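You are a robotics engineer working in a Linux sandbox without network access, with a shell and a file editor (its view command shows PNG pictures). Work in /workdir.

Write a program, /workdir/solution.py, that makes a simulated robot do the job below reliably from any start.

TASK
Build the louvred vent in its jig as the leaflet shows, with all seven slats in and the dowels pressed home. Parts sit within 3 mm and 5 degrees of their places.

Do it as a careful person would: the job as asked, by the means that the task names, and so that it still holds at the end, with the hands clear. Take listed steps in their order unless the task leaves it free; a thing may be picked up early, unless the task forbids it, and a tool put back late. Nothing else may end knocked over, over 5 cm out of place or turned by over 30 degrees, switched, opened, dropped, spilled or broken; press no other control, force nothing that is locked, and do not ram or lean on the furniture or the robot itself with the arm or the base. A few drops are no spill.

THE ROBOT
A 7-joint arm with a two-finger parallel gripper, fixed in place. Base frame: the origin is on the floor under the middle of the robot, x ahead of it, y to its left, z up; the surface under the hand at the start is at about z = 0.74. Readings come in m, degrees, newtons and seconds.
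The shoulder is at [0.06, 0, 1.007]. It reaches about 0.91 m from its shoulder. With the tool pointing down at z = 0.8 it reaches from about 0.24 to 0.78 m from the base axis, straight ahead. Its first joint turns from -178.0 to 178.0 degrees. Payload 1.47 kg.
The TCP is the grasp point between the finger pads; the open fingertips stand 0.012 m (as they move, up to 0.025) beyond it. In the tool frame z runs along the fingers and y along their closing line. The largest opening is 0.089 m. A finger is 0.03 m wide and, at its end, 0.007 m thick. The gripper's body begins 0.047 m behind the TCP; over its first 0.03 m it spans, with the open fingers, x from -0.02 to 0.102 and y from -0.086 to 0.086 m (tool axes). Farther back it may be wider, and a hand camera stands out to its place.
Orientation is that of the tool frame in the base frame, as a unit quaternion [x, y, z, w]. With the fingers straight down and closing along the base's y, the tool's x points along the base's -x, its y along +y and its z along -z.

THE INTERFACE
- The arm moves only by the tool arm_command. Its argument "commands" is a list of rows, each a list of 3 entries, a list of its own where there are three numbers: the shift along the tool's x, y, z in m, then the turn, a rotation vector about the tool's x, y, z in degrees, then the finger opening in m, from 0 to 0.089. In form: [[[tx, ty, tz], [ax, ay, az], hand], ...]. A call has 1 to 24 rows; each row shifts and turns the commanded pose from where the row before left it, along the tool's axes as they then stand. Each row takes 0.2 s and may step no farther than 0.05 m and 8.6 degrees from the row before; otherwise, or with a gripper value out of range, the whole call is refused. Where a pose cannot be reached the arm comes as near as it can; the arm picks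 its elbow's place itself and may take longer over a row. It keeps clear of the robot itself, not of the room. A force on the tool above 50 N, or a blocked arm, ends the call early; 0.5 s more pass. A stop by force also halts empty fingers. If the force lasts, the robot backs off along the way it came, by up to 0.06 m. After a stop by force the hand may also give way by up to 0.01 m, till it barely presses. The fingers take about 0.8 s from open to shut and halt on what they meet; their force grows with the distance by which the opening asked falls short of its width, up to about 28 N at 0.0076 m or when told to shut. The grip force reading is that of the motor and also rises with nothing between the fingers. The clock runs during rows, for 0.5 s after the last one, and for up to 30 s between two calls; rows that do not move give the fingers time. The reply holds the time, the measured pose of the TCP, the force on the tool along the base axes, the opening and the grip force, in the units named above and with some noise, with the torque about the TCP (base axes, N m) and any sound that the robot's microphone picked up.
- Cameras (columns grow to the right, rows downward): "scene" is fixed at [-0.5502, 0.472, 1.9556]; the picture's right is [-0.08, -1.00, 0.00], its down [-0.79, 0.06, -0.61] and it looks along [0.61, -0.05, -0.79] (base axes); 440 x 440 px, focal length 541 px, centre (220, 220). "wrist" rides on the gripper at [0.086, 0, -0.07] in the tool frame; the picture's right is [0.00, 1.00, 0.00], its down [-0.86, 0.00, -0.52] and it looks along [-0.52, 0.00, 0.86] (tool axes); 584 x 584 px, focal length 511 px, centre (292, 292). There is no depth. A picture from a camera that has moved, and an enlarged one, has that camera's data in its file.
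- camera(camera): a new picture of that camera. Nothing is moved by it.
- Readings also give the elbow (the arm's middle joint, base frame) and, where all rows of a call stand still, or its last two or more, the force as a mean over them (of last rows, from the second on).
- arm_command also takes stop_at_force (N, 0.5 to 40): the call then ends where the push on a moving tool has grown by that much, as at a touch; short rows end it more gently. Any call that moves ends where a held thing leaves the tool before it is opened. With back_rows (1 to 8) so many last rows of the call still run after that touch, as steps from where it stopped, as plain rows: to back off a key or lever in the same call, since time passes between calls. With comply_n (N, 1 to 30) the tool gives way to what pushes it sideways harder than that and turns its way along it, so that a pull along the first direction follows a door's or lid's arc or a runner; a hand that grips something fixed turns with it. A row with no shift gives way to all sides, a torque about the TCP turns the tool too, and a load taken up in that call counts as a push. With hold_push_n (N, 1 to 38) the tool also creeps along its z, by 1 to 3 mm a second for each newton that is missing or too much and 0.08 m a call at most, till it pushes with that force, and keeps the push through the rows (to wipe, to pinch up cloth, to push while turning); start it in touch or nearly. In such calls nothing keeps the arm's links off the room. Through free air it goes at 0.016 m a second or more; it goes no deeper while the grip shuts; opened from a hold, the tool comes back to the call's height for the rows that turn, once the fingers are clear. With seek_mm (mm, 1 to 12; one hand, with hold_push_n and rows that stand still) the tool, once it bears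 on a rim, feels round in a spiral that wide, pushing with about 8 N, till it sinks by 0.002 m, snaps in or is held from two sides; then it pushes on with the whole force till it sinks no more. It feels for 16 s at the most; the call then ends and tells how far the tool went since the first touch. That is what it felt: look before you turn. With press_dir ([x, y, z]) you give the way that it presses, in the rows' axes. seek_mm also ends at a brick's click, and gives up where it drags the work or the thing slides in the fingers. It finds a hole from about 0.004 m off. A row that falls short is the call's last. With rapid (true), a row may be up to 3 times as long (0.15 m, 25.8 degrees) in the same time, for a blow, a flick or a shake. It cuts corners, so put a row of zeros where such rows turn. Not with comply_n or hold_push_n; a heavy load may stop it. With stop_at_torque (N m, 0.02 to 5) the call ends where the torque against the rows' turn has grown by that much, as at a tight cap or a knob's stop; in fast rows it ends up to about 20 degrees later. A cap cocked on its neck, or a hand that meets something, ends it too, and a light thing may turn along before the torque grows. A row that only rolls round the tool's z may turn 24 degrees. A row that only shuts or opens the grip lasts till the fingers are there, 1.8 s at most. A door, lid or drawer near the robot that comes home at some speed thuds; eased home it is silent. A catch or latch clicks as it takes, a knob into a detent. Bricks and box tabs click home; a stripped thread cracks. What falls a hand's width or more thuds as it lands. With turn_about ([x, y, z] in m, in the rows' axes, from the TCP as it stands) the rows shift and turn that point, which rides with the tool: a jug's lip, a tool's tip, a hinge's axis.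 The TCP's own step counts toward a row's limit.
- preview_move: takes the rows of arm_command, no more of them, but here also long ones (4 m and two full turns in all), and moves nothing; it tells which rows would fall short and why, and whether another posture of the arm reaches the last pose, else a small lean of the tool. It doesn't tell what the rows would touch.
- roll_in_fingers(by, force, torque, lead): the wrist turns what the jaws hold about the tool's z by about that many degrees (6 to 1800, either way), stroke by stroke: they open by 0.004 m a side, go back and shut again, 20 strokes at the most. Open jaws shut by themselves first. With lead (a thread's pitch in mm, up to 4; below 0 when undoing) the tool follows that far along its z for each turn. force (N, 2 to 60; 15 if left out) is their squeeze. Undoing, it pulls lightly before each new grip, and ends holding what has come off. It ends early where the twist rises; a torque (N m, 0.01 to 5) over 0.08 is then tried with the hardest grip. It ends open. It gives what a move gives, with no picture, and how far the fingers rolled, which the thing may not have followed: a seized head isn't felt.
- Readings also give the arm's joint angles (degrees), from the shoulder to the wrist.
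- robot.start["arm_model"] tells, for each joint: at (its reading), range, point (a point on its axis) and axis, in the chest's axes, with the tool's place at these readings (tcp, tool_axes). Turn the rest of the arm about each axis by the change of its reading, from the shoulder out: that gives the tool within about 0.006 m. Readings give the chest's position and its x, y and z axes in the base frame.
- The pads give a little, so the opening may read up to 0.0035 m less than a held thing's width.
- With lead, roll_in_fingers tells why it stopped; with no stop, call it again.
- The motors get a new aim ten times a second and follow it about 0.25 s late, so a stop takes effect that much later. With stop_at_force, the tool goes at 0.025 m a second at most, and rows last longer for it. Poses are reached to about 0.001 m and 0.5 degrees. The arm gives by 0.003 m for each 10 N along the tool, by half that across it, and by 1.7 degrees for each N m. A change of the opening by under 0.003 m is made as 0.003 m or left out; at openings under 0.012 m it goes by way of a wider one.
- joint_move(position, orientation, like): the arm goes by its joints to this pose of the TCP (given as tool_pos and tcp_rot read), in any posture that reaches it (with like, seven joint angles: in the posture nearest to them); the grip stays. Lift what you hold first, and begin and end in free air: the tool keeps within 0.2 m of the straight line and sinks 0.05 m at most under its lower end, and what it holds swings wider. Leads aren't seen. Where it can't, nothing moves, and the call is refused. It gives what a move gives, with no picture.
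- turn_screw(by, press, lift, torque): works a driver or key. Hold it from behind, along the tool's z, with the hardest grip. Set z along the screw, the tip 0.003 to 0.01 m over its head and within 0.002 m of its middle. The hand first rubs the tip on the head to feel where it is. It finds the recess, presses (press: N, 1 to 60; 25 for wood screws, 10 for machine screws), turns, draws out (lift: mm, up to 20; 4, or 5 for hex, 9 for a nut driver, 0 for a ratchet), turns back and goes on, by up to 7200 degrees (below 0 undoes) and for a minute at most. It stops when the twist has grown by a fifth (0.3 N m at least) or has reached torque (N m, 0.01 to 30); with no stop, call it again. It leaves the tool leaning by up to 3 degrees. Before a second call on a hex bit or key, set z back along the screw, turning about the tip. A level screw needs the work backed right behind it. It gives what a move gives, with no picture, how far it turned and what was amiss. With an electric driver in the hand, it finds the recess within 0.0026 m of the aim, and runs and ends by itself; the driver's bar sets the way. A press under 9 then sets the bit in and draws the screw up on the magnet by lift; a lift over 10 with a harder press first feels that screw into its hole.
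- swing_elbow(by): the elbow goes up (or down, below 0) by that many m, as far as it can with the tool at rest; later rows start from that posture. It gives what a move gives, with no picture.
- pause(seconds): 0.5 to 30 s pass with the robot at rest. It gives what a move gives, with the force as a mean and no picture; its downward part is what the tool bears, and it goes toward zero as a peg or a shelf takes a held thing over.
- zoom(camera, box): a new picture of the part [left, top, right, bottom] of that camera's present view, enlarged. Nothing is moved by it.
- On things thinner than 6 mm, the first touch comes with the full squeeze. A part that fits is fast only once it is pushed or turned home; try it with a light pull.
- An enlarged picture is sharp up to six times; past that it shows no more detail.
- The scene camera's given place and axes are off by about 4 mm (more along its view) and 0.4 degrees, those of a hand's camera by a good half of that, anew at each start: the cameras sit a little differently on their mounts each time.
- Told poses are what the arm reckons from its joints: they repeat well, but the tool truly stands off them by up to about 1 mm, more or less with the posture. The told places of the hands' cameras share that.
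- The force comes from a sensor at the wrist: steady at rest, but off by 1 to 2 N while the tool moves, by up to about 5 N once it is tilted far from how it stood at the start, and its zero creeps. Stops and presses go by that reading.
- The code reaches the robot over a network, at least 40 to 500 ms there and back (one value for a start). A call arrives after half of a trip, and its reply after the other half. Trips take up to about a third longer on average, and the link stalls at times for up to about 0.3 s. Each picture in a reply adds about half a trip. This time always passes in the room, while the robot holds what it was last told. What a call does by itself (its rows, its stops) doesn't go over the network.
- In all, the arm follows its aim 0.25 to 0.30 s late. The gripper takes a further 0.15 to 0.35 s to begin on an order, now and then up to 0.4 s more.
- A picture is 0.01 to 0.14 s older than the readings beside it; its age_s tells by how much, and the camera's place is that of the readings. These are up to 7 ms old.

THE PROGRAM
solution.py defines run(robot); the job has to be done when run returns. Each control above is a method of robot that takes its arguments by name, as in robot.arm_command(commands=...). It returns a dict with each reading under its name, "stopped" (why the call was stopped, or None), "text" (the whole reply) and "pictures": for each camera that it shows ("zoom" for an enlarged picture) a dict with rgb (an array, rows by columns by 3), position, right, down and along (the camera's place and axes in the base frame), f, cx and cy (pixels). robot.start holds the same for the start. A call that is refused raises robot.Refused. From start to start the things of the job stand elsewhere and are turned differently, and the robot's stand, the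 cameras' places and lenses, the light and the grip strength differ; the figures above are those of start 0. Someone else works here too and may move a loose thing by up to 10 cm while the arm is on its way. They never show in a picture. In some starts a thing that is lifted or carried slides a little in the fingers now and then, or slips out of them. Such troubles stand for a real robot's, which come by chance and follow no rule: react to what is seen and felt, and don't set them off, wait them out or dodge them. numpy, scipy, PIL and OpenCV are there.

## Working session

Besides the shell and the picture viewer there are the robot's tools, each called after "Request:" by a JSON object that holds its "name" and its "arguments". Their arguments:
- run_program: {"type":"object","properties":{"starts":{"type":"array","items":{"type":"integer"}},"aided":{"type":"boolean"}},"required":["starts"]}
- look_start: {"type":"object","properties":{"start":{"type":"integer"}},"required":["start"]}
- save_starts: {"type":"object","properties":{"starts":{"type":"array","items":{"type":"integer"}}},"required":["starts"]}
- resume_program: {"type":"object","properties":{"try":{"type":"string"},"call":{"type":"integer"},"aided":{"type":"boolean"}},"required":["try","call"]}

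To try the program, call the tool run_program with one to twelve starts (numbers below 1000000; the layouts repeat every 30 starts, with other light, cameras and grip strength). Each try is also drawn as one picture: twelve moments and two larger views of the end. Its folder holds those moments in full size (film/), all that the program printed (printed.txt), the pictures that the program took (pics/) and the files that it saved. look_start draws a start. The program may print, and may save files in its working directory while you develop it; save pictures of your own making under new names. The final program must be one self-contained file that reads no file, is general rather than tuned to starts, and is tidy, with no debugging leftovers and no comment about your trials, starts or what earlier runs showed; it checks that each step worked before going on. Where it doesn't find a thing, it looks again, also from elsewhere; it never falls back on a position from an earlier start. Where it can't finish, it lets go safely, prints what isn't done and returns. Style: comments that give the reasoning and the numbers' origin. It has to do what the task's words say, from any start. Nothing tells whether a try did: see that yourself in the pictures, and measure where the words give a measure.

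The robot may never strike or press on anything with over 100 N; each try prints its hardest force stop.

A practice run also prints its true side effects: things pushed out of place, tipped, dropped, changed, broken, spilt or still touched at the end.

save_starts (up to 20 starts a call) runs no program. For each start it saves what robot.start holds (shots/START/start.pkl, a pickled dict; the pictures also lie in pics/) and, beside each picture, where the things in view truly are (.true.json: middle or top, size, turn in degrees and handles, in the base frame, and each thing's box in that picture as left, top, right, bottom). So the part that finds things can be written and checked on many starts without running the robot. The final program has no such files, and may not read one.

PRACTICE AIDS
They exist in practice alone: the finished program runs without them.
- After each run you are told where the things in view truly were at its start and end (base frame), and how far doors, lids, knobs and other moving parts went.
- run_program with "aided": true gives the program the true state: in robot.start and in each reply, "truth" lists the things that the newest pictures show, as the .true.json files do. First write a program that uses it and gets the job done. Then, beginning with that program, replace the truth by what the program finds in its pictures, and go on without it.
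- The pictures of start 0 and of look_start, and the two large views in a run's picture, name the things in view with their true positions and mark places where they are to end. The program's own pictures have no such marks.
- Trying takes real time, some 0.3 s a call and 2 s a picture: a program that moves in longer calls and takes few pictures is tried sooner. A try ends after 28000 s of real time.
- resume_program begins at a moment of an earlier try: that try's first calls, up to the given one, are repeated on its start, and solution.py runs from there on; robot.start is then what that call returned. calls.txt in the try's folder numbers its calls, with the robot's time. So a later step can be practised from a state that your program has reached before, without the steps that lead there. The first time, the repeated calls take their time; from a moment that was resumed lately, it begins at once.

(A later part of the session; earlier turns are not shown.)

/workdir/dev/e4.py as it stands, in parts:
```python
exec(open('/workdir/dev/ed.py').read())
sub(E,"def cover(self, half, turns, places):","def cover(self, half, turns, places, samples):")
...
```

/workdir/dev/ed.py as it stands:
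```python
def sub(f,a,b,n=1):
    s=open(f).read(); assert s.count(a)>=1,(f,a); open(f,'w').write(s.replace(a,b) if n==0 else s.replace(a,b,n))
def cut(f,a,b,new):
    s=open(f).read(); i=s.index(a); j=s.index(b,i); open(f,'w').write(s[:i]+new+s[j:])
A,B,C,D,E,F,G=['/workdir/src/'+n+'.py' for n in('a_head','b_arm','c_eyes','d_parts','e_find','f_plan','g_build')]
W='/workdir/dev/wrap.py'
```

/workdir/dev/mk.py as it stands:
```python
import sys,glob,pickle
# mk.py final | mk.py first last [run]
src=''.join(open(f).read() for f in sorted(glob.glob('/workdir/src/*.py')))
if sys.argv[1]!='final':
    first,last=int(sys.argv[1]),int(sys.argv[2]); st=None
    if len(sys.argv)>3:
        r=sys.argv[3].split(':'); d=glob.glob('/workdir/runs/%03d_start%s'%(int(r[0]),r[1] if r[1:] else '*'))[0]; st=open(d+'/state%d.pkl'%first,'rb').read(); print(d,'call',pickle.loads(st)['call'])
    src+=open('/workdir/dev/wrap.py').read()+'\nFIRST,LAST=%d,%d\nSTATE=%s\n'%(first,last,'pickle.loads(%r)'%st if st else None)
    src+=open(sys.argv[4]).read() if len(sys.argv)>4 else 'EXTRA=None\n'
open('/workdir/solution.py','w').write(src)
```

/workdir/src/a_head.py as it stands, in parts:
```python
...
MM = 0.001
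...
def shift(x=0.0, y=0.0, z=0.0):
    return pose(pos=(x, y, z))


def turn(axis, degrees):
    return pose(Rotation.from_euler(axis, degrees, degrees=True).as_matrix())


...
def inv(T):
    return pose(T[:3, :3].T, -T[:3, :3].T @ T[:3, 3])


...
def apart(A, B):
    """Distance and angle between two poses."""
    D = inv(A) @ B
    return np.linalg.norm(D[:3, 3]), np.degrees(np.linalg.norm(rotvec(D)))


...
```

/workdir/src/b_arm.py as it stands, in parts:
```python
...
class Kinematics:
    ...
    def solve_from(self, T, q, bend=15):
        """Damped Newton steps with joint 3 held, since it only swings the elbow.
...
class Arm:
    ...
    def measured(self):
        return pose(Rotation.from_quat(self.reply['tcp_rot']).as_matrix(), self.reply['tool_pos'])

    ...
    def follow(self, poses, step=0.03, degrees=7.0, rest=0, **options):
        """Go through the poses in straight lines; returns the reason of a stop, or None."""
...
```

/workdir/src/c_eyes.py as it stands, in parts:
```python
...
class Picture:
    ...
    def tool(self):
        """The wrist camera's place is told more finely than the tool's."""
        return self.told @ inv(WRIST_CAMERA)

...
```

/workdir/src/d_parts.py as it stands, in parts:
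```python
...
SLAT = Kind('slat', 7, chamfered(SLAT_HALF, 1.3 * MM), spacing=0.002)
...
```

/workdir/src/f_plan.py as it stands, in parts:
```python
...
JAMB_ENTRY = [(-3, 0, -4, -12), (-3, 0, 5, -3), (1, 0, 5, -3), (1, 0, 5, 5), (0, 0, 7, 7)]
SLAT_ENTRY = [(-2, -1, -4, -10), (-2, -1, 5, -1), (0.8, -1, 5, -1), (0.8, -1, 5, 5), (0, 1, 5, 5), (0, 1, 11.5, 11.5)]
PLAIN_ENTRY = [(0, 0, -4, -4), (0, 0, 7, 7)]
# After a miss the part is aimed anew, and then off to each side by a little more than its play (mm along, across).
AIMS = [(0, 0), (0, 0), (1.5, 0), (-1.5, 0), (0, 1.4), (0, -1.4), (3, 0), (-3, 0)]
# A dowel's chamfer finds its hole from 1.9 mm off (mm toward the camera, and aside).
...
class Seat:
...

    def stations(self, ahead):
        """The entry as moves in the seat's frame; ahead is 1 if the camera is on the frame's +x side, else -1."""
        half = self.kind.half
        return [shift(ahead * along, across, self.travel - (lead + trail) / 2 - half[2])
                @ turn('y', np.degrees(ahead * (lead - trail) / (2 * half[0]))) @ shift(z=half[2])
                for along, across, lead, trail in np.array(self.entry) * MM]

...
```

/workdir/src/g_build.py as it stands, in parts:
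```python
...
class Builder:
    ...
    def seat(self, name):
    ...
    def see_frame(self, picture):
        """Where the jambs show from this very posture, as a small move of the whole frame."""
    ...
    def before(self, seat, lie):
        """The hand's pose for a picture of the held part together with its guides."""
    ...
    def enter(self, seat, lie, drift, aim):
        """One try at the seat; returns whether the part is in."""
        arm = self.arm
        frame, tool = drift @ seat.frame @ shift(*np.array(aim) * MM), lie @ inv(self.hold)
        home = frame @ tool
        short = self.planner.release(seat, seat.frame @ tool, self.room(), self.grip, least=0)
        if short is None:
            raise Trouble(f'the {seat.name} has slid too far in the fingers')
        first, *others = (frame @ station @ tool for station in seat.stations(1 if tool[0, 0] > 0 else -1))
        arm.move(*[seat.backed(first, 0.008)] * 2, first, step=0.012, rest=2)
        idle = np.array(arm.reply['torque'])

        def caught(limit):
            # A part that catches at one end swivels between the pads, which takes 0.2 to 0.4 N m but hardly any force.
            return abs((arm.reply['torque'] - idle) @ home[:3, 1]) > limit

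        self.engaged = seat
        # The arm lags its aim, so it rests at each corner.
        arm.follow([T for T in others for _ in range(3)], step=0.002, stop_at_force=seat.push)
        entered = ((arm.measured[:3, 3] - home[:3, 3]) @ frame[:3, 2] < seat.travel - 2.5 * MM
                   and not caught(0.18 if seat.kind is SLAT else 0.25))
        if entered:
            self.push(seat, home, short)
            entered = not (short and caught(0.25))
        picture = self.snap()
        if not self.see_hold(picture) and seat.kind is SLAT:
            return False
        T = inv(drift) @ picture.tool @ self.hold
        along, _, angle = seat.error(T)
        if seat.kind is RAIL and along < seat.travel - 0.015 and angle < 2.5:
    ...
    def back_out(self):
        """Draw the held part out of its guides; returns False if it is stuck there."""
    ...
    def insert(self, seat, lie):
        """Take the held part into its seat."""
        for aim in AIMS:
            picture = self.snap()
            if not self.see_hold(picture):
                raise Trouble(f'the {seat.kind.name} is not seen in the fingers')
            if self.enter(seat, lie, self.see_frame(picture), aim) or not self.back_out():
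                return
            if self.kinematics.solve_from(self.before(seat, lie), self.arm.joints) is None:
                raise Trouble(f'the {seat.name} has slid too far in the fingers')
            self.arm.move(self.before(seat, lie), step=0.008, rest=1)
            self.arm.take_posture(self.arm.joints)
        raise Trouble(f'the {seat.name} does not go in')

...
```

```bash
cd /workdir && cat > /tmp/e.py <<'EOF'
exec(open('/workdir/dev/ed.py').read())
sub(F,"SLAT_ENTRY = [(-2, -1, -4, -10), (-2, -1, 5, -1), (0.8, -1, 5, -1), (0.8, -1, 5, 5), (0, 1, 5, 5), (0, 1, 11.5, 11.5)]",
      "SLAT_ENTRY = [(-2, -1, -4, -10), (-2, -1, 4, -2), (0.8, -1, 4, -2), (0.8, -1, 4, 4), (0, 1, 4, 4), (0, 1, 11.5, 11.5)]")
sub(F,'''# After a miss the part is aimed anew, and then off to each side by a little more than its play (mm along, across).
AIMS = [(0, 0), (0, 0), (1.5, 0), (-1.5, 0), (0, 1.4), (0, -1.4), (3, 0), (-3, 0)]''',
'''# After a miss the part is aimed anew: higher, as it may have slid down in the fingers, and then off to each side by
# a little more than its play (mm along, across, up).
AIMS = [(0, 0, 0), (0, 0, 2), (1.5, 0, 0), (-1.5, 0, 0), (0, 1.4, 1), (0, -1.4, 0), (3, 0, 0), (-3, 0, 0)]''')
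sub(F,'''    def stations(self, ahead):
        """The entry as moves in the seat's frame; ahead is 1 if the camera is on the frame's +x side, else -1."""
        half = self.kind.half
        return [shift(ahead * along, across, self.travel - (lead + trail) / 2 - half[2])
                @ turn('y', np.degrees(ahead * (lead - trail) / (2 * half[0]))) @ shift(z=half[2])
                for along, across, lead, trail in np.array(self.entry) * MM]''',
'''    def stations(self, ahead, up):
        """The entry, begun `up` mm higher, as moves in the seat's frame.

        ahead is 1 if the camera is on the frame's +x side, else -1.
        """
        half, entry = self.kind.half, np.array(self.entry, float)
        entry[:-1, 2:] -= up
        return [shift(ahead * along, across, self.travel - (lead + trail) / 2 - half[2])
                @ turn('y', np.degrees(ahead * (lead - trail) / (2 * half[0]))) @ shift(z=half[2])
                for along, across, lead, trail in entry * MM]''')
sub(G,"frame, tool = drift @ seat.frame @ shift(*np.array(aim) * MM), lie @ inv(self.hold)","frame, tool = drift @ seat.frame @ shift(aim[0] * MM, aim[1] * MM), lie @ inv(self.hold)")
sub(G,"seat.stations(1 if tool[0, 0] > 0 else -1))","seat.stations(1 if tool[0, 0] > 0 else -1, aim[2]))")
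sub(G,'''        arm.follow([T for T in others for _ in range(3)], step=0.002, stop_at_force=seat.push)
        entered = ((arm.measured[:3, 3] - home[:3, 3]) @ frame[:3, 2] < seat.travel - 2.5 * MM
                   and not caught(0.18 if seat.kind is SLAT else 0.25))
''','''        stopped = arm.follow([T for T in others for _ in range(3)], step=0.002, stop_at_force=seat.push)
        hindered = (stopped or caught(0.18)) if seat.kind is SLAT else caught(0.25)   # a slat runs in freely
        entered = (arm.measured[:3, 3] - home[:3, 3]) @ frame[:3, 2] < seat.travel - 2.5 * MM and not hindered
''')
sub(G,'''            if self.enter(seat, lie, self.see_frame(picture), aim) or not self.back_out():
                return
            if self.kinematics.solve_from(self.before(seat, lie), self.arm.joints) is None:
''','''            hold = self.hold
            if self.enter(seat, lie, self.see_frame(picture), aim) or not self.back_out():
                return
            swivelled = seat.kind is SLAT and apart(hold, self.hold)[0] > 4 * MM   # in a picture that is much like a slide
            if swivelled or self.kinematics.solve_from(self.before(seat, lie), self.arm.joints) is None:
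''')
EOF
python /tmp/e.py; for s in 43 44 45 60; do f=runs/034_start$s/log.txt; grep -B5 "entered False" $f | grep -v "grain" | cut -c1-110 | awk -v s=$s '/entered|seat error|hold pic/{print s,$0}'; grep -B14 "entered False" $f | grep "STEP\|picked" | cut -c1-60; done
```

```text
43     close see_hold pic 40 None
43     hold pic 40 True [-0.04 -0.   -0.04  0.02]
43     seat error 43.6 0.4 0.2
43   entered False aim (0, 0) drift [-0.52  0.16 -0.44  0.01]
43     close see_hold pic 42 None
43     hold pic 42 True [-0.1  -0.   -0.08  0.07]
43     seat error 43.7 0.6 0.1
43   entered False aim (0, 0) drift [-0.66  0.43 -0.45  0.02]
43     close see_hold pic 44 None
43     hold pic 44 True [-0.27  0.   -0.22  0.28]
43     seat error 43.8 1.0 0.3
43   entered False aim (1.5, 0) drift [-0.72  0.39 -0.46  0.01]
  picked end rail grip [ 15.     0.    20.12 180.     0.    
44     hold pic 22 True [ 0.56  0.37 -0.4  -2.33]
44     seat error 42.3 0.8 2.5
44   entered False aim (0, 0) drift [-0.69 -0.2  -0.97  0.02]
44     hold pic 24 True [ 1.2   0.1  -0.76 -2.9 ]
44     seat error 42.2 0.3 3.2
44   entered False aim (0, 0) drift [-1.54 -0.45 -1.56  0.06]
44     hold pic 30 True [ 0.06  0.    0.11 -0.5 ]
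44     seat error 43.3 1.1 1.5
44   entered False aim (0, 0) drift [-1.22 -0.46  0.66 -0.03]
  picked end rail grip [-36.31   0.    30.69   0.   168.    
  picked end rail grip [-36.31   0.    30.69   0.   168.    
45     hold pic 14 True [ 0.36 -0.19 -0.4  -0.73]
45     seat error 4.8 0.2 1.4
45   entered False aim (0, 0) drift [0. 0. 0. 0.]
  picked left jamb grip [ -0.    -0.    19.94   0.   180.   
60     hold pic 76 True [-0.09  0.05 -0.04 -0.13]
60     seat error 12.7 0.8 0.4
60   entered False aim (0, 0) drift [ 0.02 -0.37 -0.2   0.01]
  picked cover strip grip [-65.    0.   19.8   0.  180.    0
```

```bash
cd /workdir && python dev/mk.py 0 17 && python -c "import ast;ast.parse(open('solution.py').read())" && cp -r src src_bak35
```

```text
(no output)
```

Request:
{"name": "run_program", "arguments": {"starts": [62,63,64,65,66,68,69,71,73,74,100,109]}}

```text
start 62: the program ran to its end; ended at 1407 s after 692 calls; force stops 0; side effects: none; picture: runs/035_start62/film.png
truly, at the start (base frame, m): jamb middle [0.411, 0.221, 0.763], turned 172.0 degrees; end rail middle [0.283, -0.209, 0.763], turned -172.0 degrees; cover strip middle [0.41, 0.365, 0.747], turned 9.0 degrees; jamb middle [0.486, 0.516, 0.763], turned -175.0 degrees; end rail middle [0.339, -0.163, 0.763], turned 7.0 degrees; cover strip middle [0.44, 0.447, 0.747], turned 2.0 degrees; slat middle [0.585, -0.178, 0.773], turned -87.0 degrees; slat middle [0.554, -0.181, 0.773], turned -87.0 degrees; slat middle [0.523, -0.179, 0.773], turned -87.0 degrees; slat middle [0.492, -0.182, 0.773], turned -87.0 degrees; slat middle [0.461, -0.186, 0.773], turned -87.0 degrees; slat middle [0.43, -0.183, 0.773], turned -87.0 degrees; slat middle [0.399, -0.187, 0.773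], turned -87.0 degrees; dowel middle [0.542, -0.447, 0.745], turned -117.0 degrees; dowel middle [0.71, -0.211, 0.745], turned -133.0 degrees; dowel middle [0.372, -0.345, 0.745], turned -161.0 degrees
truly, at the end (base frame, m): jamb middle [0.45, 0.142, 0.775], turned 180.0 degrees; end rail middle [0.319, 0.059, 0.775], turned 0.0 degrees; cover strip middle [0.449, 0.146, 0.805], turned 0.0 degrees; jamb middle [0.449, -0.023, 0.775], turned 180.0 degrees; end rail middle [0.581, 0.06, 0.775], turned 0.0 degrees; cover strip middle [0.449, -0.026, 0.805], turned 0.0 degrees; slat middle [0.542, 0.059, 0.777], turned 90.0 degrees; slat middle [0.511, 0.06, 0.777], turned 90.0 degrees; slat middle [0.48, 0.06, 0.777], turned 90.0 degrees; slat middle [0.449, 0.06, 0.777], turned 90.0 degrees; slat middle [0.418, 0.06, 0.777], turned 90.0 degrees; slat middle [0.387, 0.06, 0.777], turned 90.0 degrees; slat middle [0.356, 0.06, 0.777], turned 90.0 degrees; dowel middle [0.344, -0.026, 0.797], turned 0.0 degrees; dowel middle [0.554, -0.026, 0.797], turned 171.0 degrees; dowel middle [0.555, 0.145, 0.797], turned 171.0 degrees
Trouble: a pose was not reached.; END call 692 t 1406.5 real 1887

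start 63: the program ran to its end; ended at 1211 s after 580 calls; force stops 0; side effects: none; picture: runs/035_start63/film.png
truly, at the start (base frame, m): jamb middle [0.239, 0.486, 0.763], turned 38.0 degrees; end rail middle [0.405, 0.096, 0.763], turned -4.0 degrees; cover strip middle [0.176, 0.629, 0.747], turned 43.0 degrees; jamb middle [0.203, 0.553, 0.763], turned -131.0 degrees; end rail middle [0.54, 0.001, 0.763], turned 29.0 degrees; cover strip middle [0.029, 0.729, 0.747], turned 178.0 degrees; slat middle [0.632, 0.269, 0.773], turned -51.0 degrees; slat middle [0.609, 0.248, 0.773], turned -51.0 degrees; slat middle [0.583, 0.231, 0.773], turned -51.0 degrees; slat middle [0.56, 0.21, 0.773], turned -51.0 degrees; slat middle [0.537, 0.189, 0.773], turned -51.0 degrees; slat middle [0.511, 0.172, 0.773], turned -51.0 degrees; slat middle [0.488, 0.151, 0.773], turned -51.0 degrees; dowel middle [0.421, 0.248, 0.745], turned 157.0 degrees; dowel middle [0.669, 0.335, 0.745], turned 175.0 degrees; dowel middle [0.662, 0.022, 0.745], turned -172.0 degrees
truly, at the end (base frame, m): jamb middle [0.289, 0.419, 0.775], turned -135.0 degrees; end rail middle [0.254, 0.268, 0.775], turned 45.0 degrees; cover strip middle [0.286, 0.422, 0.805], turned 45.0 degrees; jamb middle [0.405, 0.303, 0.775], turned -135.0 degrees; end rail middle [0.439, 0.453, 0.775], turned 45.0 degrees; cover strip middle [0.408, 0.301, 0.805], turned 45.0 degrees; slat middle [0.413, 0.426, 0.777], turned 135.0 degrees; slat middle [0.391, 0.405, 0.777], turned 135.0 degrees; slat middle [0.369, 0.382, 0.777], turned 135.0 degrees; slat middle [0.347, 0.361, 0.777], turned 135.0 degrees; slat middle [0.325, 0.338, 0.777], turned 135.0 degrees; slat middle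 [0.303, 0.316, 0.777], turned 135.0 degrees; slat middle [0.281, 0.295, 0.777], turned 135.0 degrees; dowel middle [0.482, 0.375, 0.797], turned 10.0 degrees; dowel middle [0.333, 0.226, 0.797], turned -137.0 degrees; dowel middle [0.36, 0.496, 0.797], turned -138.0 degrees
END call 580 t 1210.9 real 1648

start 64: the program ran to its end; ended at 1175 s after 622 calls; force stops 0; side effects: none; picture: runs/035_start64/film.png
truly, at the start (base frame, m): jamb middle [0.217, 0.429, 0.763], turned -138.0 degrees; end rail middle [0.413, 0.074, 0.763], turned 44.0 degrees; cover strip middle [0.099, 0.558, 0.747], turned 46.0 degrees; jamb middle [0.214, 0.517, 0.763], turned -128.0 degrees; end rail middle [0.503, 0.043, 0.763], turned 43.0 degrees; cover strip middle [0.189, 0.741, 0.747], turned 47.0 degrees; slat middle [0.608, 0.277, 0.773], turned -37.0 degrees; slat middle [0.591, 0.251, 0.773], turned -37.0 degrees; slat middle [0.569, 0.229, 0.773], turned -37.0 degrees; slat middle [0.552, 0.203, 0.773], turned -37.0 degrees; slat middle [0.535, 0.177, 0.773], turned -37.0 degrees; slat middle [0.513, 0.155, 0.773], turned -37.0 degrees; slat middle [0.496, 0.129, 0.773], turned -37.0 degrees; dowel middle [0.698, 0.405, 0.745], turned -32.0 degrees; dowel middle [0.698, 0.324, 0.745], turned 92.0 degrees; dowel middle [0.395, 0.155, 0.745], turned 80.0 degrees
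truly, at the end (base frame, m): jamb middle [0.288, 0.419, 0.775], turned -135.0 degrees; end rail middle [0.254, 0.267, 0.775], turned 45.0 degrees; cover strip middle [0.285, 0.421, 0.805], turned 45.0 degrees; jamb middle [0.405, 0.302, 0.775], turned -135.0 degrees; end rail middle [0.439, 0.453, 0.775], turned 45.0 degrees; cover strip middle [0.407, 0.3, 0.805], turned -135.0 degrees; slat middle [0.412, 0.426, 0.777], turned 135.0 degrees; slat middle [0.39, 0.404, 0.777], turned 135.0 degrees; slat middle [0.368, 0.382, 0.777], turned 135.0 degrees; slat middle [0.346, 0.36, 0.777], turned 135.0 degrees; slat middle [0.324, 0.338, 0.777], turned 135.0 degrees; slat middle [0.302, 0.316, 0.777], turned 135.0 degrees; slat middle [0.28, 0.295, 0.777], turned 135.0 degrees; dowel middle [0.481, 0.374, 0.797], turned -135.0 degrees; dowel middle [0.333, 0.225, 0.797], turned 41.0 degrees; dowel middle [0.36, 0.495, 0.797], turned 47.0 degrees
Trouble: the slat 7 is not seen in its place.; END call 622 t 1174.6 real 1662

start 65: the program ran to its end; ended at 1092 s after 582 calls; force stops 0; side effects: none; picture: runs/035_start65/film.png
truly, at the start (base frame, m): jamb middle [0.112, 0.541, 0.763], turned -131.0 degrees; end rail middle [0.38, 0.104, 0.763], turned -142.0 degrees; cover strip middle [0.03, 0.631, 0.747], turned 45.0 degrees; jamb middle [0.069, 0.59, 0.763], turned -137.0 degrees; end rail middle [0.421, 0.166, 0.763], turned 52.0 degrees; cover strip middle [-0.012, 0.705, 0.747], turned 55.0 degrees; slat middle [0.607, 0.358, 0.773], turned -65.0 degrees; slat middle [0.579, 0.343, 0.773], turned -65.0 degrees; slat middle [0.55, 0.333, 0.773], turned -65.0 degrees; slat middle [0.523, 0.318, 0.773], turned -65.0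 degrees; slat middle [0.496, 0.303, 0.773], turned -65.0 degrees; slat middle [0.466, 0.293, 0.773], turned -65.0 degrees; slat middle [0.439, 0.278, 0.773], turned -65.0 degrees; dowel middle [0.529, 0.036, 0.745], turned 99.0 degrees; dowel middle [0.62, 0.122, 0.745], turned -63.0 degrees; dowel middle [0.352, 0.25, 0.745], turned -19.0 degrees
truly, at the end (base frame, m): jamb middle [0.218, 0.49, 0.775], turned -135.0 degrees; end rail middle [0.183, 0.338, 0.775], turned -135.0 degrees; cover strip middle [0.216, 0.492, 0.805], turned 45.0 degrees; jamb middle [0.334, 0.373, 0.775], turned -135.0 degrees; end rail middle [0.368, 0.524, 0.775], turned 45.0 degrees; cover strip middle [0.337, 0.37, 0.805], turned 45.0 degrees; slat middle [0.342, 0.497, 0.777], turned 135.0 degrees; slat middle [0.319, 0.476, 0.777], turned 135.0 degrees; slat middle [0.298, 0.453, 0.777], turned 135.0 degrees; slat middle [0.276, 0.431, 0.777], turned 135.0 degrees; slat middle [0.254, 0.409, 0.777], turned 135.0 degrees; slat middle [0.232, 0.387, 0.777], turned 135.0 degrees; slat middle [0.21, 0.365, 0.777], turned 135.0 degrees; dowel middle [0.262, 0.296, 0.797], turned 47.0 degrees; dowel middle [0.411, 0.445, 0.797], turned 42.0 degrees; dowel middle [0.29, 0.567, 0.797], turned 43.0 degrees
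END call 582 t 1092.2 real 1525

start 66: the program ran to its end; ended at 1090 s after 537 calls; force stops 0; side effects: none; picture: runs/035_start66/film.png
truly, at the start (base frame, m): jamb middle [0.18, 0.504, 0.763], turned 43.0 degrees; end rail middle [0.322, 0.127, 0.763], turned 43.0 degrees; cover strip middle [0.081, 0.626, 0.747], turned 46.0 degrees; jamb middle [0.173, 0.616, 0.763], turned -144.0 degrees; end rail middle [0.594, -0.031, 0.763], turned 129.0 degrees; cover strip middle [0.006, 0.665, 0.747], turned -133.0 degrees; slat middle [0.601, 0.331, 0.773], turned -52.0 degrees; slat middle [0.578, 0.311, 0.773], turned -52.0 degrees; slat middle [0.551, 0.295, 0.773], turned -52.0 degrees; slat middle [0.528, 0.274, 0.773], turned -52.0 degrees; slat middle [0.504, 0.253, 0.773], turned -52.0 degrees; slat middle [0.478, 0.237, 0.773], turned -52.0 degrees; slat middle [0.454, 0.217, 0.773], turned -52.0 degrees; dowel middle [0.522, 0.129, 0.745], turned -5.0 degrees; dowel middle [0.718, 0.21, 0.745], turned -132.0 degrees; dowel middle [0.364, 0.219, 0.745], turned 100.0 degrees
truly, at the end (base frame, m): jamb middle [0.253, 0.455, 0.775], turned -135.0 degrees; end rail middle [0.219, 0.303, 0.775], turned 45.0 degrees; cover strip middle [0.251, 0.457, 0.805], turned 45.0 degrees; jamb middle [0.37, 0.338, 0.775], turned -135.0 degrees; end rail middle [0.404, 0.489, 0.775], turned -135.0 degrees; cover strip middle [0.373, 0.336, 0.805], turned -135.0 degrees; slat middle [0.377, 0.462, 0.777], turned 135.0 degrees; slat middle [0.355, 0.44, 0.777], turned 135.0 degrees; slat middle [0.334, 0.418, 0.777], turned 135.0 degrees; slat middle [0.311, 0.396, 0.777], turned 135.0 degrees; slat middle [0.29, 0.374, 0.777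], turned 135.0 degrees; slat middle [0.268, 0.352, 0.777], turned 135.0 degrees; slat middle [0.245, 0.33, 0.777], turned 135.0 degrees; dowel middle [0.325, 0.531, 0.797], turned 53.0 degrees; dowel middle [0.298, 0.261, 0.797], turned -137.0 degrees; dowel middle [0.176, 0.383, 0.797], turned 51.0 degrees
END call 537 t 1090.2 real 1490

start 68: the program ran to its end; ended at 1075 s after 563 calls; force stops 0; side effects: none; picture: runs/035_start68/film.png
truly, at the start (base frame, m): jamb middle [0.228, 0.526, 0.763], turned -133.0 degrees; end rail middle [0.616, 0.026, 0.763], turned 42.0 degrees; cover strip middle [0.133, 0.586, 0.747], turned 47.0 degrees; jamb middle [0.195, 0.563, 0.763], turned -135.0 degrees; end rail middle [0.491, 0.204, 0.763], turned 32.0 degrees; cover strip middle [0.105, 0.737, 0.747], turned -131.0 degrees; slat middle [0.718, 0.343, 0.773], turned -46.0 degrees; slat middle [0.697, 0.32, 0.773], turned -46.0 degrees; slat middle [0.672, 0.302, 0.773], turned -46.0 degrees; slat middle [0.651, 0.279, 0.773], turned -46.0 degrees; slat middle [0.63, 0.256, 0.773], turned -46.0 degrees; slat middle [0.605, 0.237, 0.773], turned -46.0 degrees; slat middle [0.584, 0.215, 0.773], turned -46.0 degrees; dowel middle [0.382, 0.168, 0.745], turned 6.0 degrees; dowel middle [0.475, 0.105, 0.745], turned 167.0 degrees; dowel middle [0.574, 0.379, 0.745], turned -3.0 degrees
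truly, at the end (base frame, m): jamb middle [0.324, 0.454, 0.775], turned -135.0 degrees; end rail middle [0.475, 0.488, 0.775], turned 45.0 degrees; cover strip middle [0.322, 0.457, 0.805], turned 45.0 degrees; jamb middle [0.44, 0.337, 0.775], turned -135.0 degrees; end rail middle [0.289, 0.303, 0.775], turned 45.0 degrees; cover strip middle [0.442, 0.334, 0.805], turned -135.0 degrees; slat middle [0.447, 0.462, 0.777], turned 135.0 degrees; slat middle [0.426, 0.439, 0.777], turned -45.0 degrees; slat middle [0.404, 0.418, 0.777], turned -45.0 degrees; slat middle [0.382, 0.396, 0.777], turned 135.0 degrees; slat middle [0.36, 0.373, 0.777], turned 135.0 degrees; slat middle [0.338, 0.352, 0.777], turned 135.0 degrees; slat middle [0.316, 0.329, 0.777], turned 135.0 degrees; dowel middle [0.247, 0.382, 0.797], turned 52.0 degrees; dowel middle [0.396, 0.531, 0.797], turned -138.0 degrees; dowel middle [0.368, 0.261, 0.797], turned -128.0 degrees
END call 563 t 1074.9 real 1545

start 69: the program ran to its end; ended at 1332 s after 673 calls; force stops 0; side effects: none; picture: runs/035_start69/film.png
truly, at the start (base frame, m): jamb middle [0.182, 0.61, 0.763], turned -137.0 degrees; end rail middle [0.559, 0.09, 0.763], turned 132.0 degrees; cover strip middle [0.041, 0.738, 0.747], turned 48.0 degrees; jamb middle [0.079, 0.678, 0.763], turned -141.0 degrees; end rail middle [0.33, 0.271, 0.763], turned 24.0 degrees; cover strip middle [-0.021, 0.77, 0.747], turned 43.0 degrees; slat middle [0.54, 0.424, 0.773], turned -54.0 degrees; slat middle [0.517, 0.404, 0.773], turned -54.0 degrees; slat middle [0.489, 0.389, 0.773], turned -54.0 degrees; slat middle [0.466, 0.369, 0.773], turned -54.0 degrees; slat middle [0.442, 0.349, 0.773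], turned -54.0 degrees; slat middle [0.415, 0.334, 0.773], turned -54.0 degrees; slat middle [0.391, 0.314, 0.773], turned -54.0 degrees; dowel middle [0.235, 0.276, 0.745], turned -98.0 degrees; dowel middle [0.674, 0.445, 0.745], turned 135.0 degrees; dowel middle [0.585, 0.569, 0.745], turned -126.0 degrees
truly, at the end (base frame, m): jamb middle [0.218, 0.561, 0.775], turned -135.0 degrees; end rail middle [0.369, 0.595, 0.775], turned -135.0 degrees; cover strip middle [0.216, 0.563, 0.805], turned 45.0 degrees; jamb middle [0.334, 0.444, 0.775], turned -135.0 degrees; end rail middle [0.183, 0.409, 0.775], turned 45.0 degrees; cover strip middle [0.337, 0.442, 0.805], turned -135.0 degrees; slat middle [0.342, 0.568, 0.777], turned 135.0 degrees; slat middle [0.32, 0.546, 0.777], turned 135.0 degrees; slat middle [0.298, 0.524, 0.777], turned 135.0 degrees; slat middle [0.276, 0.502, 0.777], turned 135.0 degrees; slat middle [0.254, 0.48, 0.777], turned 135.0 degrees; slat middle [0.232, 0.458, 0.777], turned 135.0 degrees; slat middle [0.211, 0.436, 0.777], turned 135.0 degrees; dowel middle [0.141, 0.489, 0.797], turned -159.0 degrees; dowel middle [0.263, 0.368, 0.797], turned 47.0 degrees; dowel middle [0.411, 0.516, 0.797], turned 53.0 degrees
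Trouble: the part slipped out of the fingers.; Trouble: the part slipped out of the fingers.; Trouble: the part slipped out of the fingers.; END call 673 t 1331.8 real 1775

start 71: the program ran to its end; ended at 1234 s after 639 calls; force stops 0; side effects: none; picture: runs/035_start71/film.png
truly, at the start (base frame, m): jamb middle [0.481, 0.433, 0.763], turned 12.0 degrees; end rail middle [0.314, 0.176, 0.763], turned 173.0 degrees; cover strip middle [0.536, 0.619, 0.747], turned -1.0 degrees; jamb middle [0.491, 0.519, 0.763], turned -176.0 degrees; end rail middle [0.386, -0.098, 0.763], turned 178.0 degrees; cover strip middle [0.472, 0.689, 0.747], turned 179.0 degrees; slat middle [0.644, 0.021, 0.773], turned -101.0 degrees; slat middle [0.613, 0.025, 0.773], turned -101.0 degrees; slat middle [0.583, 0.035, 0.773], turned -101.0 degrees; slat middle [0.552, 0.039, 0.773], turned -101.0 degrees; slat middle [0.522, 0.043, 0.773], turned -101.0 degrees; slat middle [0.492, 0.053, 0.773], turned -101.0 degrees; slat middle [0.461, 0.057, 0.773], turned -101.0 degrees; dowel middle [0.656, -0.092, 0.745], turned 20.0 degrees; dowel middle [0.661, -0.171, 0.745], turned 13.0 degrees; dowel middle [0.739, -0.011, 0.745], turned -24.0 degrees
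truly, at the end (base frame, m): jamb middle [0.5, 0.342, 0.775], turned 180.0 degrees; end rail middle [0.369, 0.26, 0.775], turned 180.0 degrees; cover strip middle [0.501, 0.346, 0.805], turned 0.0 degrees; jamb middle [0.5, 0.177, 0.775], turned -180.0 degrees; end rail middle [0.631, 0.26, 0.775], turned 180.0 degrees; cover strip middle [0.5, 0.174, 0.805], turned -180.0 degrees; slat middle [0.593, 0.26, 0.777], turned 90.0 degrees; slat middle [0.562, 0.259, 0.777], turned 90.0 degrees; slat middle [0.531, 0.259, 0.777], turned 90.0 degrees; slat middle [0.5, 0.26, 0.777], turned 90.0 degrees; slat middle [0.469, 0.259, 0.777], turned 90.0 degrees; slat middle [0.438, 0.26, 0.777], turned 90.0 degrees; slat middle [0.407, 0.26, 0.777], turned 90.0 degrees; dowel middle [0.605, 0.346, 0.797], turned -2.0 degrees; dowel middle [0.395, 0.174, 0.797], turned 8.0 degrees; dowel middle [0.605, 0.174, 0.797], turned 6.0 degrees
END call 639 t 1233.5 real 1754

start 73: the program ran to its end; ended at 2150 s after 946 calls; force stops 0; side effects: none; picture: runs/035_start73/film.png
truly, at the start (base frame, m): jamb middle [0.209, 0.52, 0.763], turned -138.0 degrees; end rail middle [0.409, 0.129, 0.763], turned 54.0 degrees; cover strip middle [0.117, 0.661, 0.747], turned 46.0 degrees; jamb middle [0.15, 0.613, 0.763], turned -132.0 degrees; end rail middle [0.381, 0.254, 0.763], turned 136.0 degrees; cover strip middle [0.145, 0.812, 0.747], turned 38.0 degrees; slat middle [0.628, 0.367, 0.773], turned -43.0 degrees; slat middle [0.608, 0.343, 0.773], turned -43.0 degrees; slat middle [0.584, 0.323, 0.773], turned -43.0 degrees; slat middle [0.565, 0.299, 0.773], turned -43.0 degrees; slat middle [0.545, 0.275, 0.773], turned -43.0 degrees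; slat middle [0.521, 0.255, 0.773], turned -43.0 degrees; slat middle [0.502, 0.23, 0.773], turned -43.0 degrees; dowel middle [0.596, 0.468, 0.745], turned -101.0 degrees; dowel middle [0.722, 0.258, 0.745], turned 143.0 degrees; dowel middle [0.548, 0.079, 0.745], turned -128.0 degrees
truly, at the end (base frame, m): jamb middle [0.288, 0.49, 0.775], turned -135.0 degrees; end rail middle [0.439, 0.524, 0.775], turned 45.0 degrees; cover strip middle [0.286, 0.493, 0.805], turned 45.0 degrees; jamb middle [0.405, 0.374, 0.775], turned -135.0 degrees; end rail middle [0.254, 0.338, 0.775], turned 45.0 degrees; cover strip middle [0.407, 0.371, 0.805], turned 45.0 degrees; slat middle [0.412, 0.497, 0.777], turned 135.0 degrees; slat middle [0.391, 0.475, 0.777], turned 135.0 degrees; slat middle [0.368, 0.453, 0.777], turned 135.0 degrees; slat middle [0.347, 0.431, 0.777], turned 135.0 degrees; slat middle [0.325, 0.409, 0.777], turned 135.0 degrees; slat middle [0.303, 0.387, 0.777], turned 135.0 degrees; slat middle [0.28, 0.366, 0.777], turned 135.0 degrees; dowel middle [0.482, 0.445, 0.797], turned -135.0 degrees; dowel middle [0.36, 0.567, 0.797], turned -138.0 degrees; dowel middle [0.211, 0.418, 0.797], turned 36.0 degrees
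Trouble: the part slipped out of the fingers.; Trouble: the end rail is not where it was.; Trouble: the end rail is not where it was.; Trouble: the part slipped out of the fingers.; Trouble: the fingers did not close on the cover strip.; END call 946 t 2149.7 real 2644

start 74: the program ran to its end; ended at 1369 s after 696 calls; force stops 0; side effects: none; picture: runs/035_start74/film.png
truly, at the start (base frame, m): jamb middle [0.193, 0.584, 0.763], turned -154.0 degrees; end rail middle [0.28, 0.256, 0.763], turned 131.0 degrees; cover strip middle [0.048, 0.664, 0.747], turned -132.0 degrees; jamb middle [0.171, 0.702, 0.763], turned -135.0 degrees; end rail middle [0.459, 0.504, 0.763], turned 48.0 degrees; cover strip middle [-0.011, 0.761, 0.747], turned -135.0 degrees; slat middle [0.563, 0.346, 0.773], turned -46.0 degrees; slat middle [0.542, 0.323, 0.773], turned -46.0 degrees; slat middle [0.517, 0.304, 0.773], turned -46.0 degrees; slat middle [0.497, 0.281, 0.773], turned -46.0 degrees; slat middle [0.476, 0.258, 0.773], turned -46.0 degrees; slat middle [0.451, 0.239, 0.773], turned -46.0 degrees; slat middle [0.43, 0.216, 0.773], turned -46.0 degrees; dowel middle [0.447, 0.393, 0.745], turned 146.0 degrees; dowel middle [0.388, 0.176, 0.745], turned -147.0 degrees; dowel middle [0.686, 0.321, 0.745], turned 159.0 degrees
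truly, at the end (base frame, m): jamb middle [0.218, 0.49, 0.775], turned -135.0 degrees; end rail middle [0.182, 0.339, 0.775], turned -135.0 degrees; cover strip middle [0.215, 0.493, 0.805], turned -135.0 degrees; jamb middle [0.334, 0.373, 0.775], turned -135.0 degrees; end rail middle [0.368, 0.524, 0.775], turned 45.0 degrees; cover strip middle [0.337, 0.371, 0.805], turned 45.0 degrees; slat middle [0.341, 0.497, 0.777], turned 135.0 degrees; slat middle [0.319, 0.475, 0.777], turned 135.0 degrees; slat middle [0.297, 0.453, 0.777], turned 135.0 degrees; slat middle [0.275, 0.432, 0.777], turned 135.0 degrees; slat middle [0.254, 0.41, 0.777], turned 135.0 degrees; slat middle [0.231, 0.388, 0.777], turned 135.0 degrees; slat middle [0.21, 0.366, 0.777], turned 135.0 degrees; dowel middle [0.411, 0.445, 0.797], turned -142.0 degrees; dowel middle [0.289, 0.567, 0.797], turned -137.0 degrees; dowel middle [0.262, 0.297, 0.797], turned 39.0 degrees
Trouble: the near rail stands 27 mm proud.; Trouble: the fingers met something beside the cover strip.; END call 696 t 1368.2 real 1810

start 100: the program ran to its end; ended at 1430 s after 596 calls; force stops 0; side effects: none; picture: runs/035_start100/film.png
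truly, at the start (base frame, m): jamb middle [0.509, 0.264, 0.763], turned 3.0 degrees; end rail middle [0.296, -0.223, 0.763], turned -4.0 degrees; cover strip middle [0.451, 0.388, 0.747], turned 3.0 degrees; jamb middle [0.486, 0.324, 0.763], turned -178.0 degrees; end rail middle [0.349, -0.335, 0.763], turned -7.0 degrees; cover strip middle [0.418, 0.538, 0.747], turned -38.0 degrees; slat middle [0.571, -0.189, 0.773], turned -103.0 degrees; slat middle [0.54, -0.185, 0.773], turned -103.0 degrees; slat middle [0.51, -0.174, 0.773], turned -103.0 degrees; slat middle [0.48, -0.169, 0.773], turned -103.0 degrees; slat middle [0.449, -0.164, 0.773], turned -103.0 degrees; slat middle [0.42, -0.154, 0.773], turned -103.0 degrees; slat middle [0.389, -0.149, 0.773], turned -103.0 degrees; dowel middle [0.63, -0.154, 0.745], turned 26.0 degrees; dowel middle [0.268, -0.049, 0.745], turned 156.0 degrees; dowel middle [0.626, -0.322, 0.745], turned -136.0 degrees
truly, at the end (base frame, m): jamb middle [0.45, 0.142, 0.775], turned 180.0 degrees; end rail middle [0.319, 0.06, 0.775], turned 0.0 degrees; cover strip middle [0.451, 0.146, 0.805], turned 0.0 degrees; jamb middle [0.45, -0.023, 0.775], turned 180.0 degrees; end rail middle [0.581, 0.059, 0.775], turned 0.0 degrees; cover strip middle [0.45, -0.027, 0.805], turned 180.0 degrees; slat middle [0.543, 0.059, 0.777], turned 90.0 degrees; slat middle [0.512, 0.059, 0.777], turned 90.0 degrees; slat middle [0.481, 0.06, 0.777], turned 90.0 degrees; slat middle [0.45, 0.059, 0.777], turned 90.0 degrees; slat middle [0.419, 0.059, 0.777], turned 90.0 degrees; slat middle [0.388, 0.059, 0.777], turned 90.0 degrees; slat middle [0.357, 0.059, 0.777], turned 90.0 degrees; dowel middle [0.345, -0.026, 0.797], turned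 -1.0 degrees; dowel middle [0.345, 0.146, 0.797], turned 171.0 degrees; dowel middle [0.555, 0.146, 0.797], turned -180.0 degrees
Trouble: the left jamb is not where it was.; END call 596 t 1429.2 real 1879

start 109: the program ran to its end; ended at 1217 s after 602 calls; force stops 0; side effects: none; picture: runs/035_start109/film.png
truly, at the start (base frame, m): jamb middle [0.187, 0.573, 0.763], turned -124.0 degrees; end rail middle [0.453, 0.108, 0.763], turned -141.0 degrees; cover strip middle [0.059, 0.673, 0.747], turned 44.0 degrees; jamb middle [0.125, 0.657, 0.763], turned 44.0 degrees; end rail middle [0.4, 0.236, 0.763], turned 43.0 degrees; cover strip middle [0.062, 0.799, 0.747], turned 37.0 degrees; slat middle [0.595, 0.393, 0.773], turned -41.0 degrees; slat middle [0.576, 0.369, 0.773], turned -41.0 degrees; slat middle [0.553, 0.348, 0.773], turned -41.0 degrees; slat middle [0.534, 0.323, 0.773], turned -41.0 degrees; slat middle [0.515, 0.299, 0.773], turned -41.0 degrees; slat middle [0.491, 0.278, 0.773], turned -41.0 degrees; slat middle [0.472, 0.253, 0.773], turned -41.0 degrees; dowel middle [0.327, 0.241, 0.745], turned 97.0 degrees; dowel middle [0.512, 0.115, 0.745], turned 75.0 degrees; dowel middle [0.673, 0.518, 0.745], turned 19.0 degrees
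truly, at the end (base frame, m): jamb middle [0.253, 0.525, 0.775], turned -135.0 degrees; end rail middle [0.218, 0.374, 0.775], turned -135.0 degrees; cover strip middle [0.25, 0.527, 0.805], turned 45.0 degrees; jamb middle [0.369, 0.409, 0.775], turned -135.0 degrees; end rail middle [0.404, 0.559, 0.775], turned 45.0 degrees; cover strip middle [0.372, 0.407, 0.805], turned 45.0 degrees; slat middle [0.377, 0.532, 0.777], turned 135.0 degrees; slat middle [0.354, 0.511, 0.777], turned 135.0 degrees; slat middle [0.333, 0.488, 0.777], turned 135.0 degrees; slat middle [0.311, 0.467, 0.777], turned 135.0 degrees; slat middle [0.289, 0.445, 0.777], turned 135.0 degrees; slat middle [0.267, 0.422, 0.777], turned 135.0 degrees; slat middle [0.245, 0.401, 0.777], turned 135.0 degrees; dowel middle [0.176, 0.453, 0.797], turned 49.0 degrees; dowel middle [0.324, 0.601, 0.797], turned 71.0 degrees; dowel middle [0.446, 0.481, 0.797], turned -144.0 degrees
END call 602 t 1216.5 real 1714
```

```bash
cd /workdir; show(){ f=runs/035_start$1/log.txt; n=$(grep -n "$2" $f | head -1 | cut -d: -f1); echo "== $1"; sed -n "$((n-$3)),$((n+$4))p" $f | grep -v "STOCK\|frame \[\|grain\|fit look_into" | cut -c1-135; }; show 62 "not reached" 7 3; show 64 "not seen in its" 14 1; grep -A8 "STEP 10" runs/035_start64/log.txt | tail -9 | cut -c1-120 | grep -v "frame \[\|look_into"; show 74 "proud" 16 0
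```

```text
== 62
    call 228 t 498.2 F [2.9, 0.1, 2.6] M [0.0, -0.17, -0.1] w 0.0072 
    call 229 t 499.9 F [-0.5, 0.7, 0.4] M [-0.02, 0.01, -0.02] w 0.0072 
  backed out True
    call 231 t 502.4 F [-1.1, -5.8, 2.4] M [-0.17, -0.07, -0.26] w 0.0072 
    call 232 t 503.3 F [-1.2, -7.8, 3.0] M [-0.24, -0.11, -0.35] w 0.0072 
    call 233 t 504.2 F [-0.9, -7.7, 2.8] M [-0.23, -0.09, -0.35] w 0.0072 
    call 234 t 505.5 F [0.1, -1.0, 1.0] M [-0.02, -0.07, -0.1] w 0.0072 stopped in row 1: the force on the tool changed by as much as w
Trouble: a pose was not reached.
  recover call 234 w 0.0072 [ 376.4   75.8  850.8 -110.3] [   8.  -21.   30.  167.  -73.   40. -158.]
    call 240 t 515.6 F [-0.2, 0.9, -0.2] M [-0.12, -0.02, -0.01] w 0.0068 
    call 241 t 516.5 F [-0.1, 0.6, -0.2] M [-0.08, -0.02, -0.01] w 0.0068 
== 64
    call 266 t 559.5 F [-9.8, -4.0, 11.8] M [-0.06, -0.35, 0.13] w 0.0071 
    hold pic 63 True [ 0.82 -0.01  1.57 -0.33]
    seat error 36.9 3.9 0.7
  entered True aim (0, 0, 0) drift [-0.39  0.36 -0.08  0.02]
    at [302.1 405.  972.6 135. ] q [ 49  -1   8 117   7  62 -82] off [-0.41  0.78 -0.54]
    fit see_seated pic 64 d [ 0.   -0.01 -2.2   0.    0.   -0.  ] share 0.16 n 11
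    at [389.6 317.6 972.6 -45. ] q [ 39  -2   7 118  -7  64  94] off [ 0.46 -0.69 -0.14]
    fit see_seated pic 65 d [-0.   -0.01 -2.27  0.    0.   -0.  ] share 0.10 n 7
Trouble: the slat 7 is not seen in its place.
  recover call 275 w 0.0888 [390.4 317.8 972.8 -45. ] [ 39.  -2.   7. 118.  -7.  64.  94.]
STEP 10 slat 7 call 308 t 644.1 real 762
    at [351.1 339.6 873.4 115.8] q [  62   -4   -1  150 -100   39   24] off [0.17 0.09 1.02]
    close see_part pic 79 [ 0.05  0.54 -0.02  1.96  0.02 -0.25]
    call 313 t 670.5 F [0.5, -1.1, -1.1] M [0.14, -0.06, 0.14] w 0.0164 
    call 315 t 673.9 F [-0.6, -2.7, -3.3] M [-0.26, -0.07, 0.31] w 0.0071 
    call 316 t 674.7 F [-0.5, -2.6, -4.0] M [-0.31, -0.13, 0.28] w 0.0071 
  picked slat grip [ 70.    -0.    37.68   0.   180.     0.  ] cost 1.0 w 0.0071
    at [495.5 246.  849.4 -37.2] q [ 45  15 -16 120   6  46  62] off [ 0.04 -0.29  0.82]
    call 320 t 687.7 F [0.5, -0.5, 0.5] M [0.11, 0.06, 0.0] w 0.0067 stopped in row 21: the force on the tool changed by
== 74
    call 95 t 206.1 F [0.3, -0.4, 0.8] M [0.04, 0.01, -0.01] w 0.018 
    call 96 t 207.4 F [0.2, 0.1, -0.6] M [0.01, 0.04, -0.02] w 0.018 stopped in row 4: the force on the tool changed by as much as was 
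    call 97 t 208.9 F [0.1, -0.1, -0.6] M [0.03, 0.01, -0.01] w 0.018 stopped in row 4: the force on the tool changed by as much as was
    call 98 t 210.4 F [0.0, 0.1, -0.8] M [0.0, 0.0, -0.02] w 0.018 stopped in row 4: the force on the tool changed by as much as was as
    hold pic 24 True [-0.26 -0.08 -4.89  2.26]
    seat error 29.7 1.6 2.5
  entered True aim (0, 0, 2) drift [ 0.38  0.27 -0.07 -0.01]
    at [182.1 339.  876.  134.9] q [ 61 -13   9 147   3  46 -67] off [0.04 0.42 0.5 ]
    call 104 t 222.3 F [0.1, -0.3, 0.5] M [0.01, 0.02, -0.01] w 0.0 stopped in row 15: the force on the tool changed by as much as was 
    bear 28 left 26.9 felt [-1.   0.9 29.3]
  pressed, left 26.9
    at [182.1 339.  876.  134.9] q [ 61 -14  10 147   3  46 -67] off [-0.31 -0.08  0.  ]
    call 123 t 250.4 F [0.0, -0.7, 0.3] M [0.05, -0.02, -0.01] w 0.0 stopped in row 16: the force on the tool changed by as much as was
    bear 36 left 26.8 felt [ 0.9 -0.9 37.5]
  pressed, left 26.8
Trouble: the near rail stands 27 mm proud.
```

```bash
cd /workdir && show(){ f=runs/035_start$1/log.txt; n=$(grep -n "$2" $f | head -1 | cut -d: -f1); echo "== $1"; sed -n "$((n-$3)),$((n+$4))p" $f | grep -v "STOCK\|frame \[\|fit look_into" | cut -c1-125; }; show 62 "not reached" 24 -7; show 64 "not seen in its" 30 -14;  show 74 "proud" 36 -17; show 74 "proud" -3 26 | grep -v " at \["
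```

```text
== 62
    call 215 t 480.6 F [-1.7, 0.7, 4.9] M [-0.36, -0.13, -0.08] w 0.0072 
    hold pic 48 True [-0.19  0.12  1.3  -0.45]
    seat error 51.1 1.8 1.1
  entered False aim (-1.5, 0, 0) drift [-0.42  0.41 -0.31 -0.01]
    call 217 t 481.9 F [0.2, 0.4, 2.1] M [-0.13, -0.08, 0.0] w 0.0072 
    call 218 t 483.6 F [-0.4, 0.8, 0.2] M [-0.03, 0.01, -0.04] w 0.0072 
  backed out True
    call 220 t 486.2 F [-0.7, 0.5, 0.4] M [-0.01, 0.0, 0.0] w 0.0072 
    call 221 t 487.2 F [-1.0, 0.4, 0.3] M [0.0, -0.02, 0.03] w 0.0072 
    hold pic 49 True [-0.16 -0.19  0.15 -0.14]
    fit see_frame pic 49 d [-0.41 -0.29 -0.5   0.    0.   -0.01] share 0.95 n 286
    call 224 t 490.4 F [-0.5, 0.7, 0.7] M [0.02, 0.0, 0.0] w 0.0072 
    call 225 t 496.0 F [-1.6, 0.8, 7.1] M [-0.29, -0.2, -0.17] w 0.0072 
    call 226 t 496.9 F [-1.4, 0.8, 7.0] M [-0.27, -0.19, -0.15] w 0.0072 
    hold pic 50 True [-0.28  0.06  1.48 -0.49]
    seat error 50.0 0.9 1.3
  entered False aim (0, 1.4, 1) drift [-0.3   0.64 -0.06 -0.  ]
    call 228 t 498.2 F [2.9, 0.1, 2.6] M [0.0, -0.17, -0.1] w 0.0072 
== 64
    fit see_seated pic 60 d [ 0.   0.   0.4 -0.   0.  -0. ] share 1.00 n 70
  checked, left 0.4
STEP 10 slat 7 call 253 t 528.0 real 634
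    at [609.9 276.2 876.2 142.7] q [  16   45    5   67   16   81 -127] off [-0.53  0.02  0.08]
    close see_part pic 61 [-0.39  0.19  0.    0.    0.    0.04]
    call 257 t 538.1 F [0.1, -0.4, 0.1] M [0.02, 0.0, -0.02] w 0.0168 
    call 259 t 541.5 F [0.3, -0.3, -0.5] M [0.01, 0.05, -0.01] w 0.0067 
  picked slat grip [ -2.59   0.    38.28 176.39   0.    35.89] cost 0.46 w 0.0067
    call 262 t 549.8 F [0.1, -0.7, -1.2] M [0.12, -0.05, 0.09] w 0.0067 
    at [345.  381.5 855.6 -61.7] q [  50    4   12  142  -95   36 -159] off [ 0.75 -0.65  0.57]
    hold pic 62 True [ 1.    0.18 -0.42  0.03]
    fit see_frame pic 62 d [ 0.15 -0.44 -0.31  0.    0.    0.03] share 0.99 n 131
    call 264 t 551.7 F [0.3, -0.7, -1.3] M [0.12, -0.06, 0.07] w 0.0067 
    call 265 t 557.1 F [-4.1, 0.0, 4.1] M [0.09, -0.33, 0.07] w 0.0071 
    call 266 t 559.5 F [-9.8, -4.0, 11.8] M [-0.06, -0.35, 0.13] w 0.0071 
== 74
    call 80 t 181.3 F [0.3, -0.3, -0.5] M [0.06, 0.06, -0.01] w 0.018 stopped in row 5: the force on the tool changed by as m
    call 81 t 182.8 F [0.3, -0.3, -0.5] M [0.06, 0.06, -0.01] w 0.018 stopped in row 4: the force on the tool changed by as m
    call 82 t 184.3 F [0.0, 0.0, -0.4] M [0.02, 0.02, -0.01] w 0.018 stopped in row 4: the force on the tool changed by as mu
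    call 83 t 185.8 F [0.0, -0.3, -0.5] M [0.05, 0.02, -0.01] w 0.018 stopped in row 4: the force on the tool changed by as m
    call 84 t 187.3 F [0.1, 0.0, -0.6] M [0.01, 0.03, -0.02] w 0.018 stopped in row 4: the force on the tool changed by as mu
    call 85 t 188.8 F [0.1, 0.0, -0.7] M [0.02, 0.02, -0.01] w 0.018 stopped in row 4: the force on the tool changed by as mu
    call 86 t 190.2 F [0.0, -1.1, 0.9] M [0.04, 0.04, 0.01] w 0.018 stopped in row 4: the force on the tool changed by as muc
    grain 0.73 [ 4.98  4.52 19.92]
    close see_hold pic 22 None
    hold pic 22 True [ 4.98 -0.    4.52 19.92]
    seat error 20.8 1.8 20.2
  entered False aim (0, 0, 0) drift [ 0.01  0.1   0.04 -0.01]
    call 88 t 192.6 F [0.3, -0.2, -0.6] M [0.03, 0.06, -0.02] w 0.018 
    call 89 t 196.3 F [0.0, -0.2, -0.7] M [0.04, 0.0, -0.01] w 0.018 
  backed out True
    call 91 t 199.2 F [0.0, -0.1, -0.7] M [0.02, 0.0, -0.01] w 0.018 
    grain 0.61 [ -9.96 -10.75  10.41]
    hold pic 23 True [-2.9   0.02 -3.77 -2.09]
    fit see_frame pic 23 d [-0.47  0.08 -0.07  0.    0.   -0.01] share 0.87 n 90
    call 94 t 203.6 F [0.1, 0.0, -0.5] M [0.03, 0.03, -0.02] w 0.018 
== 74bash: n--3: arithmetic syntax error in expression (error token is "3")
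```

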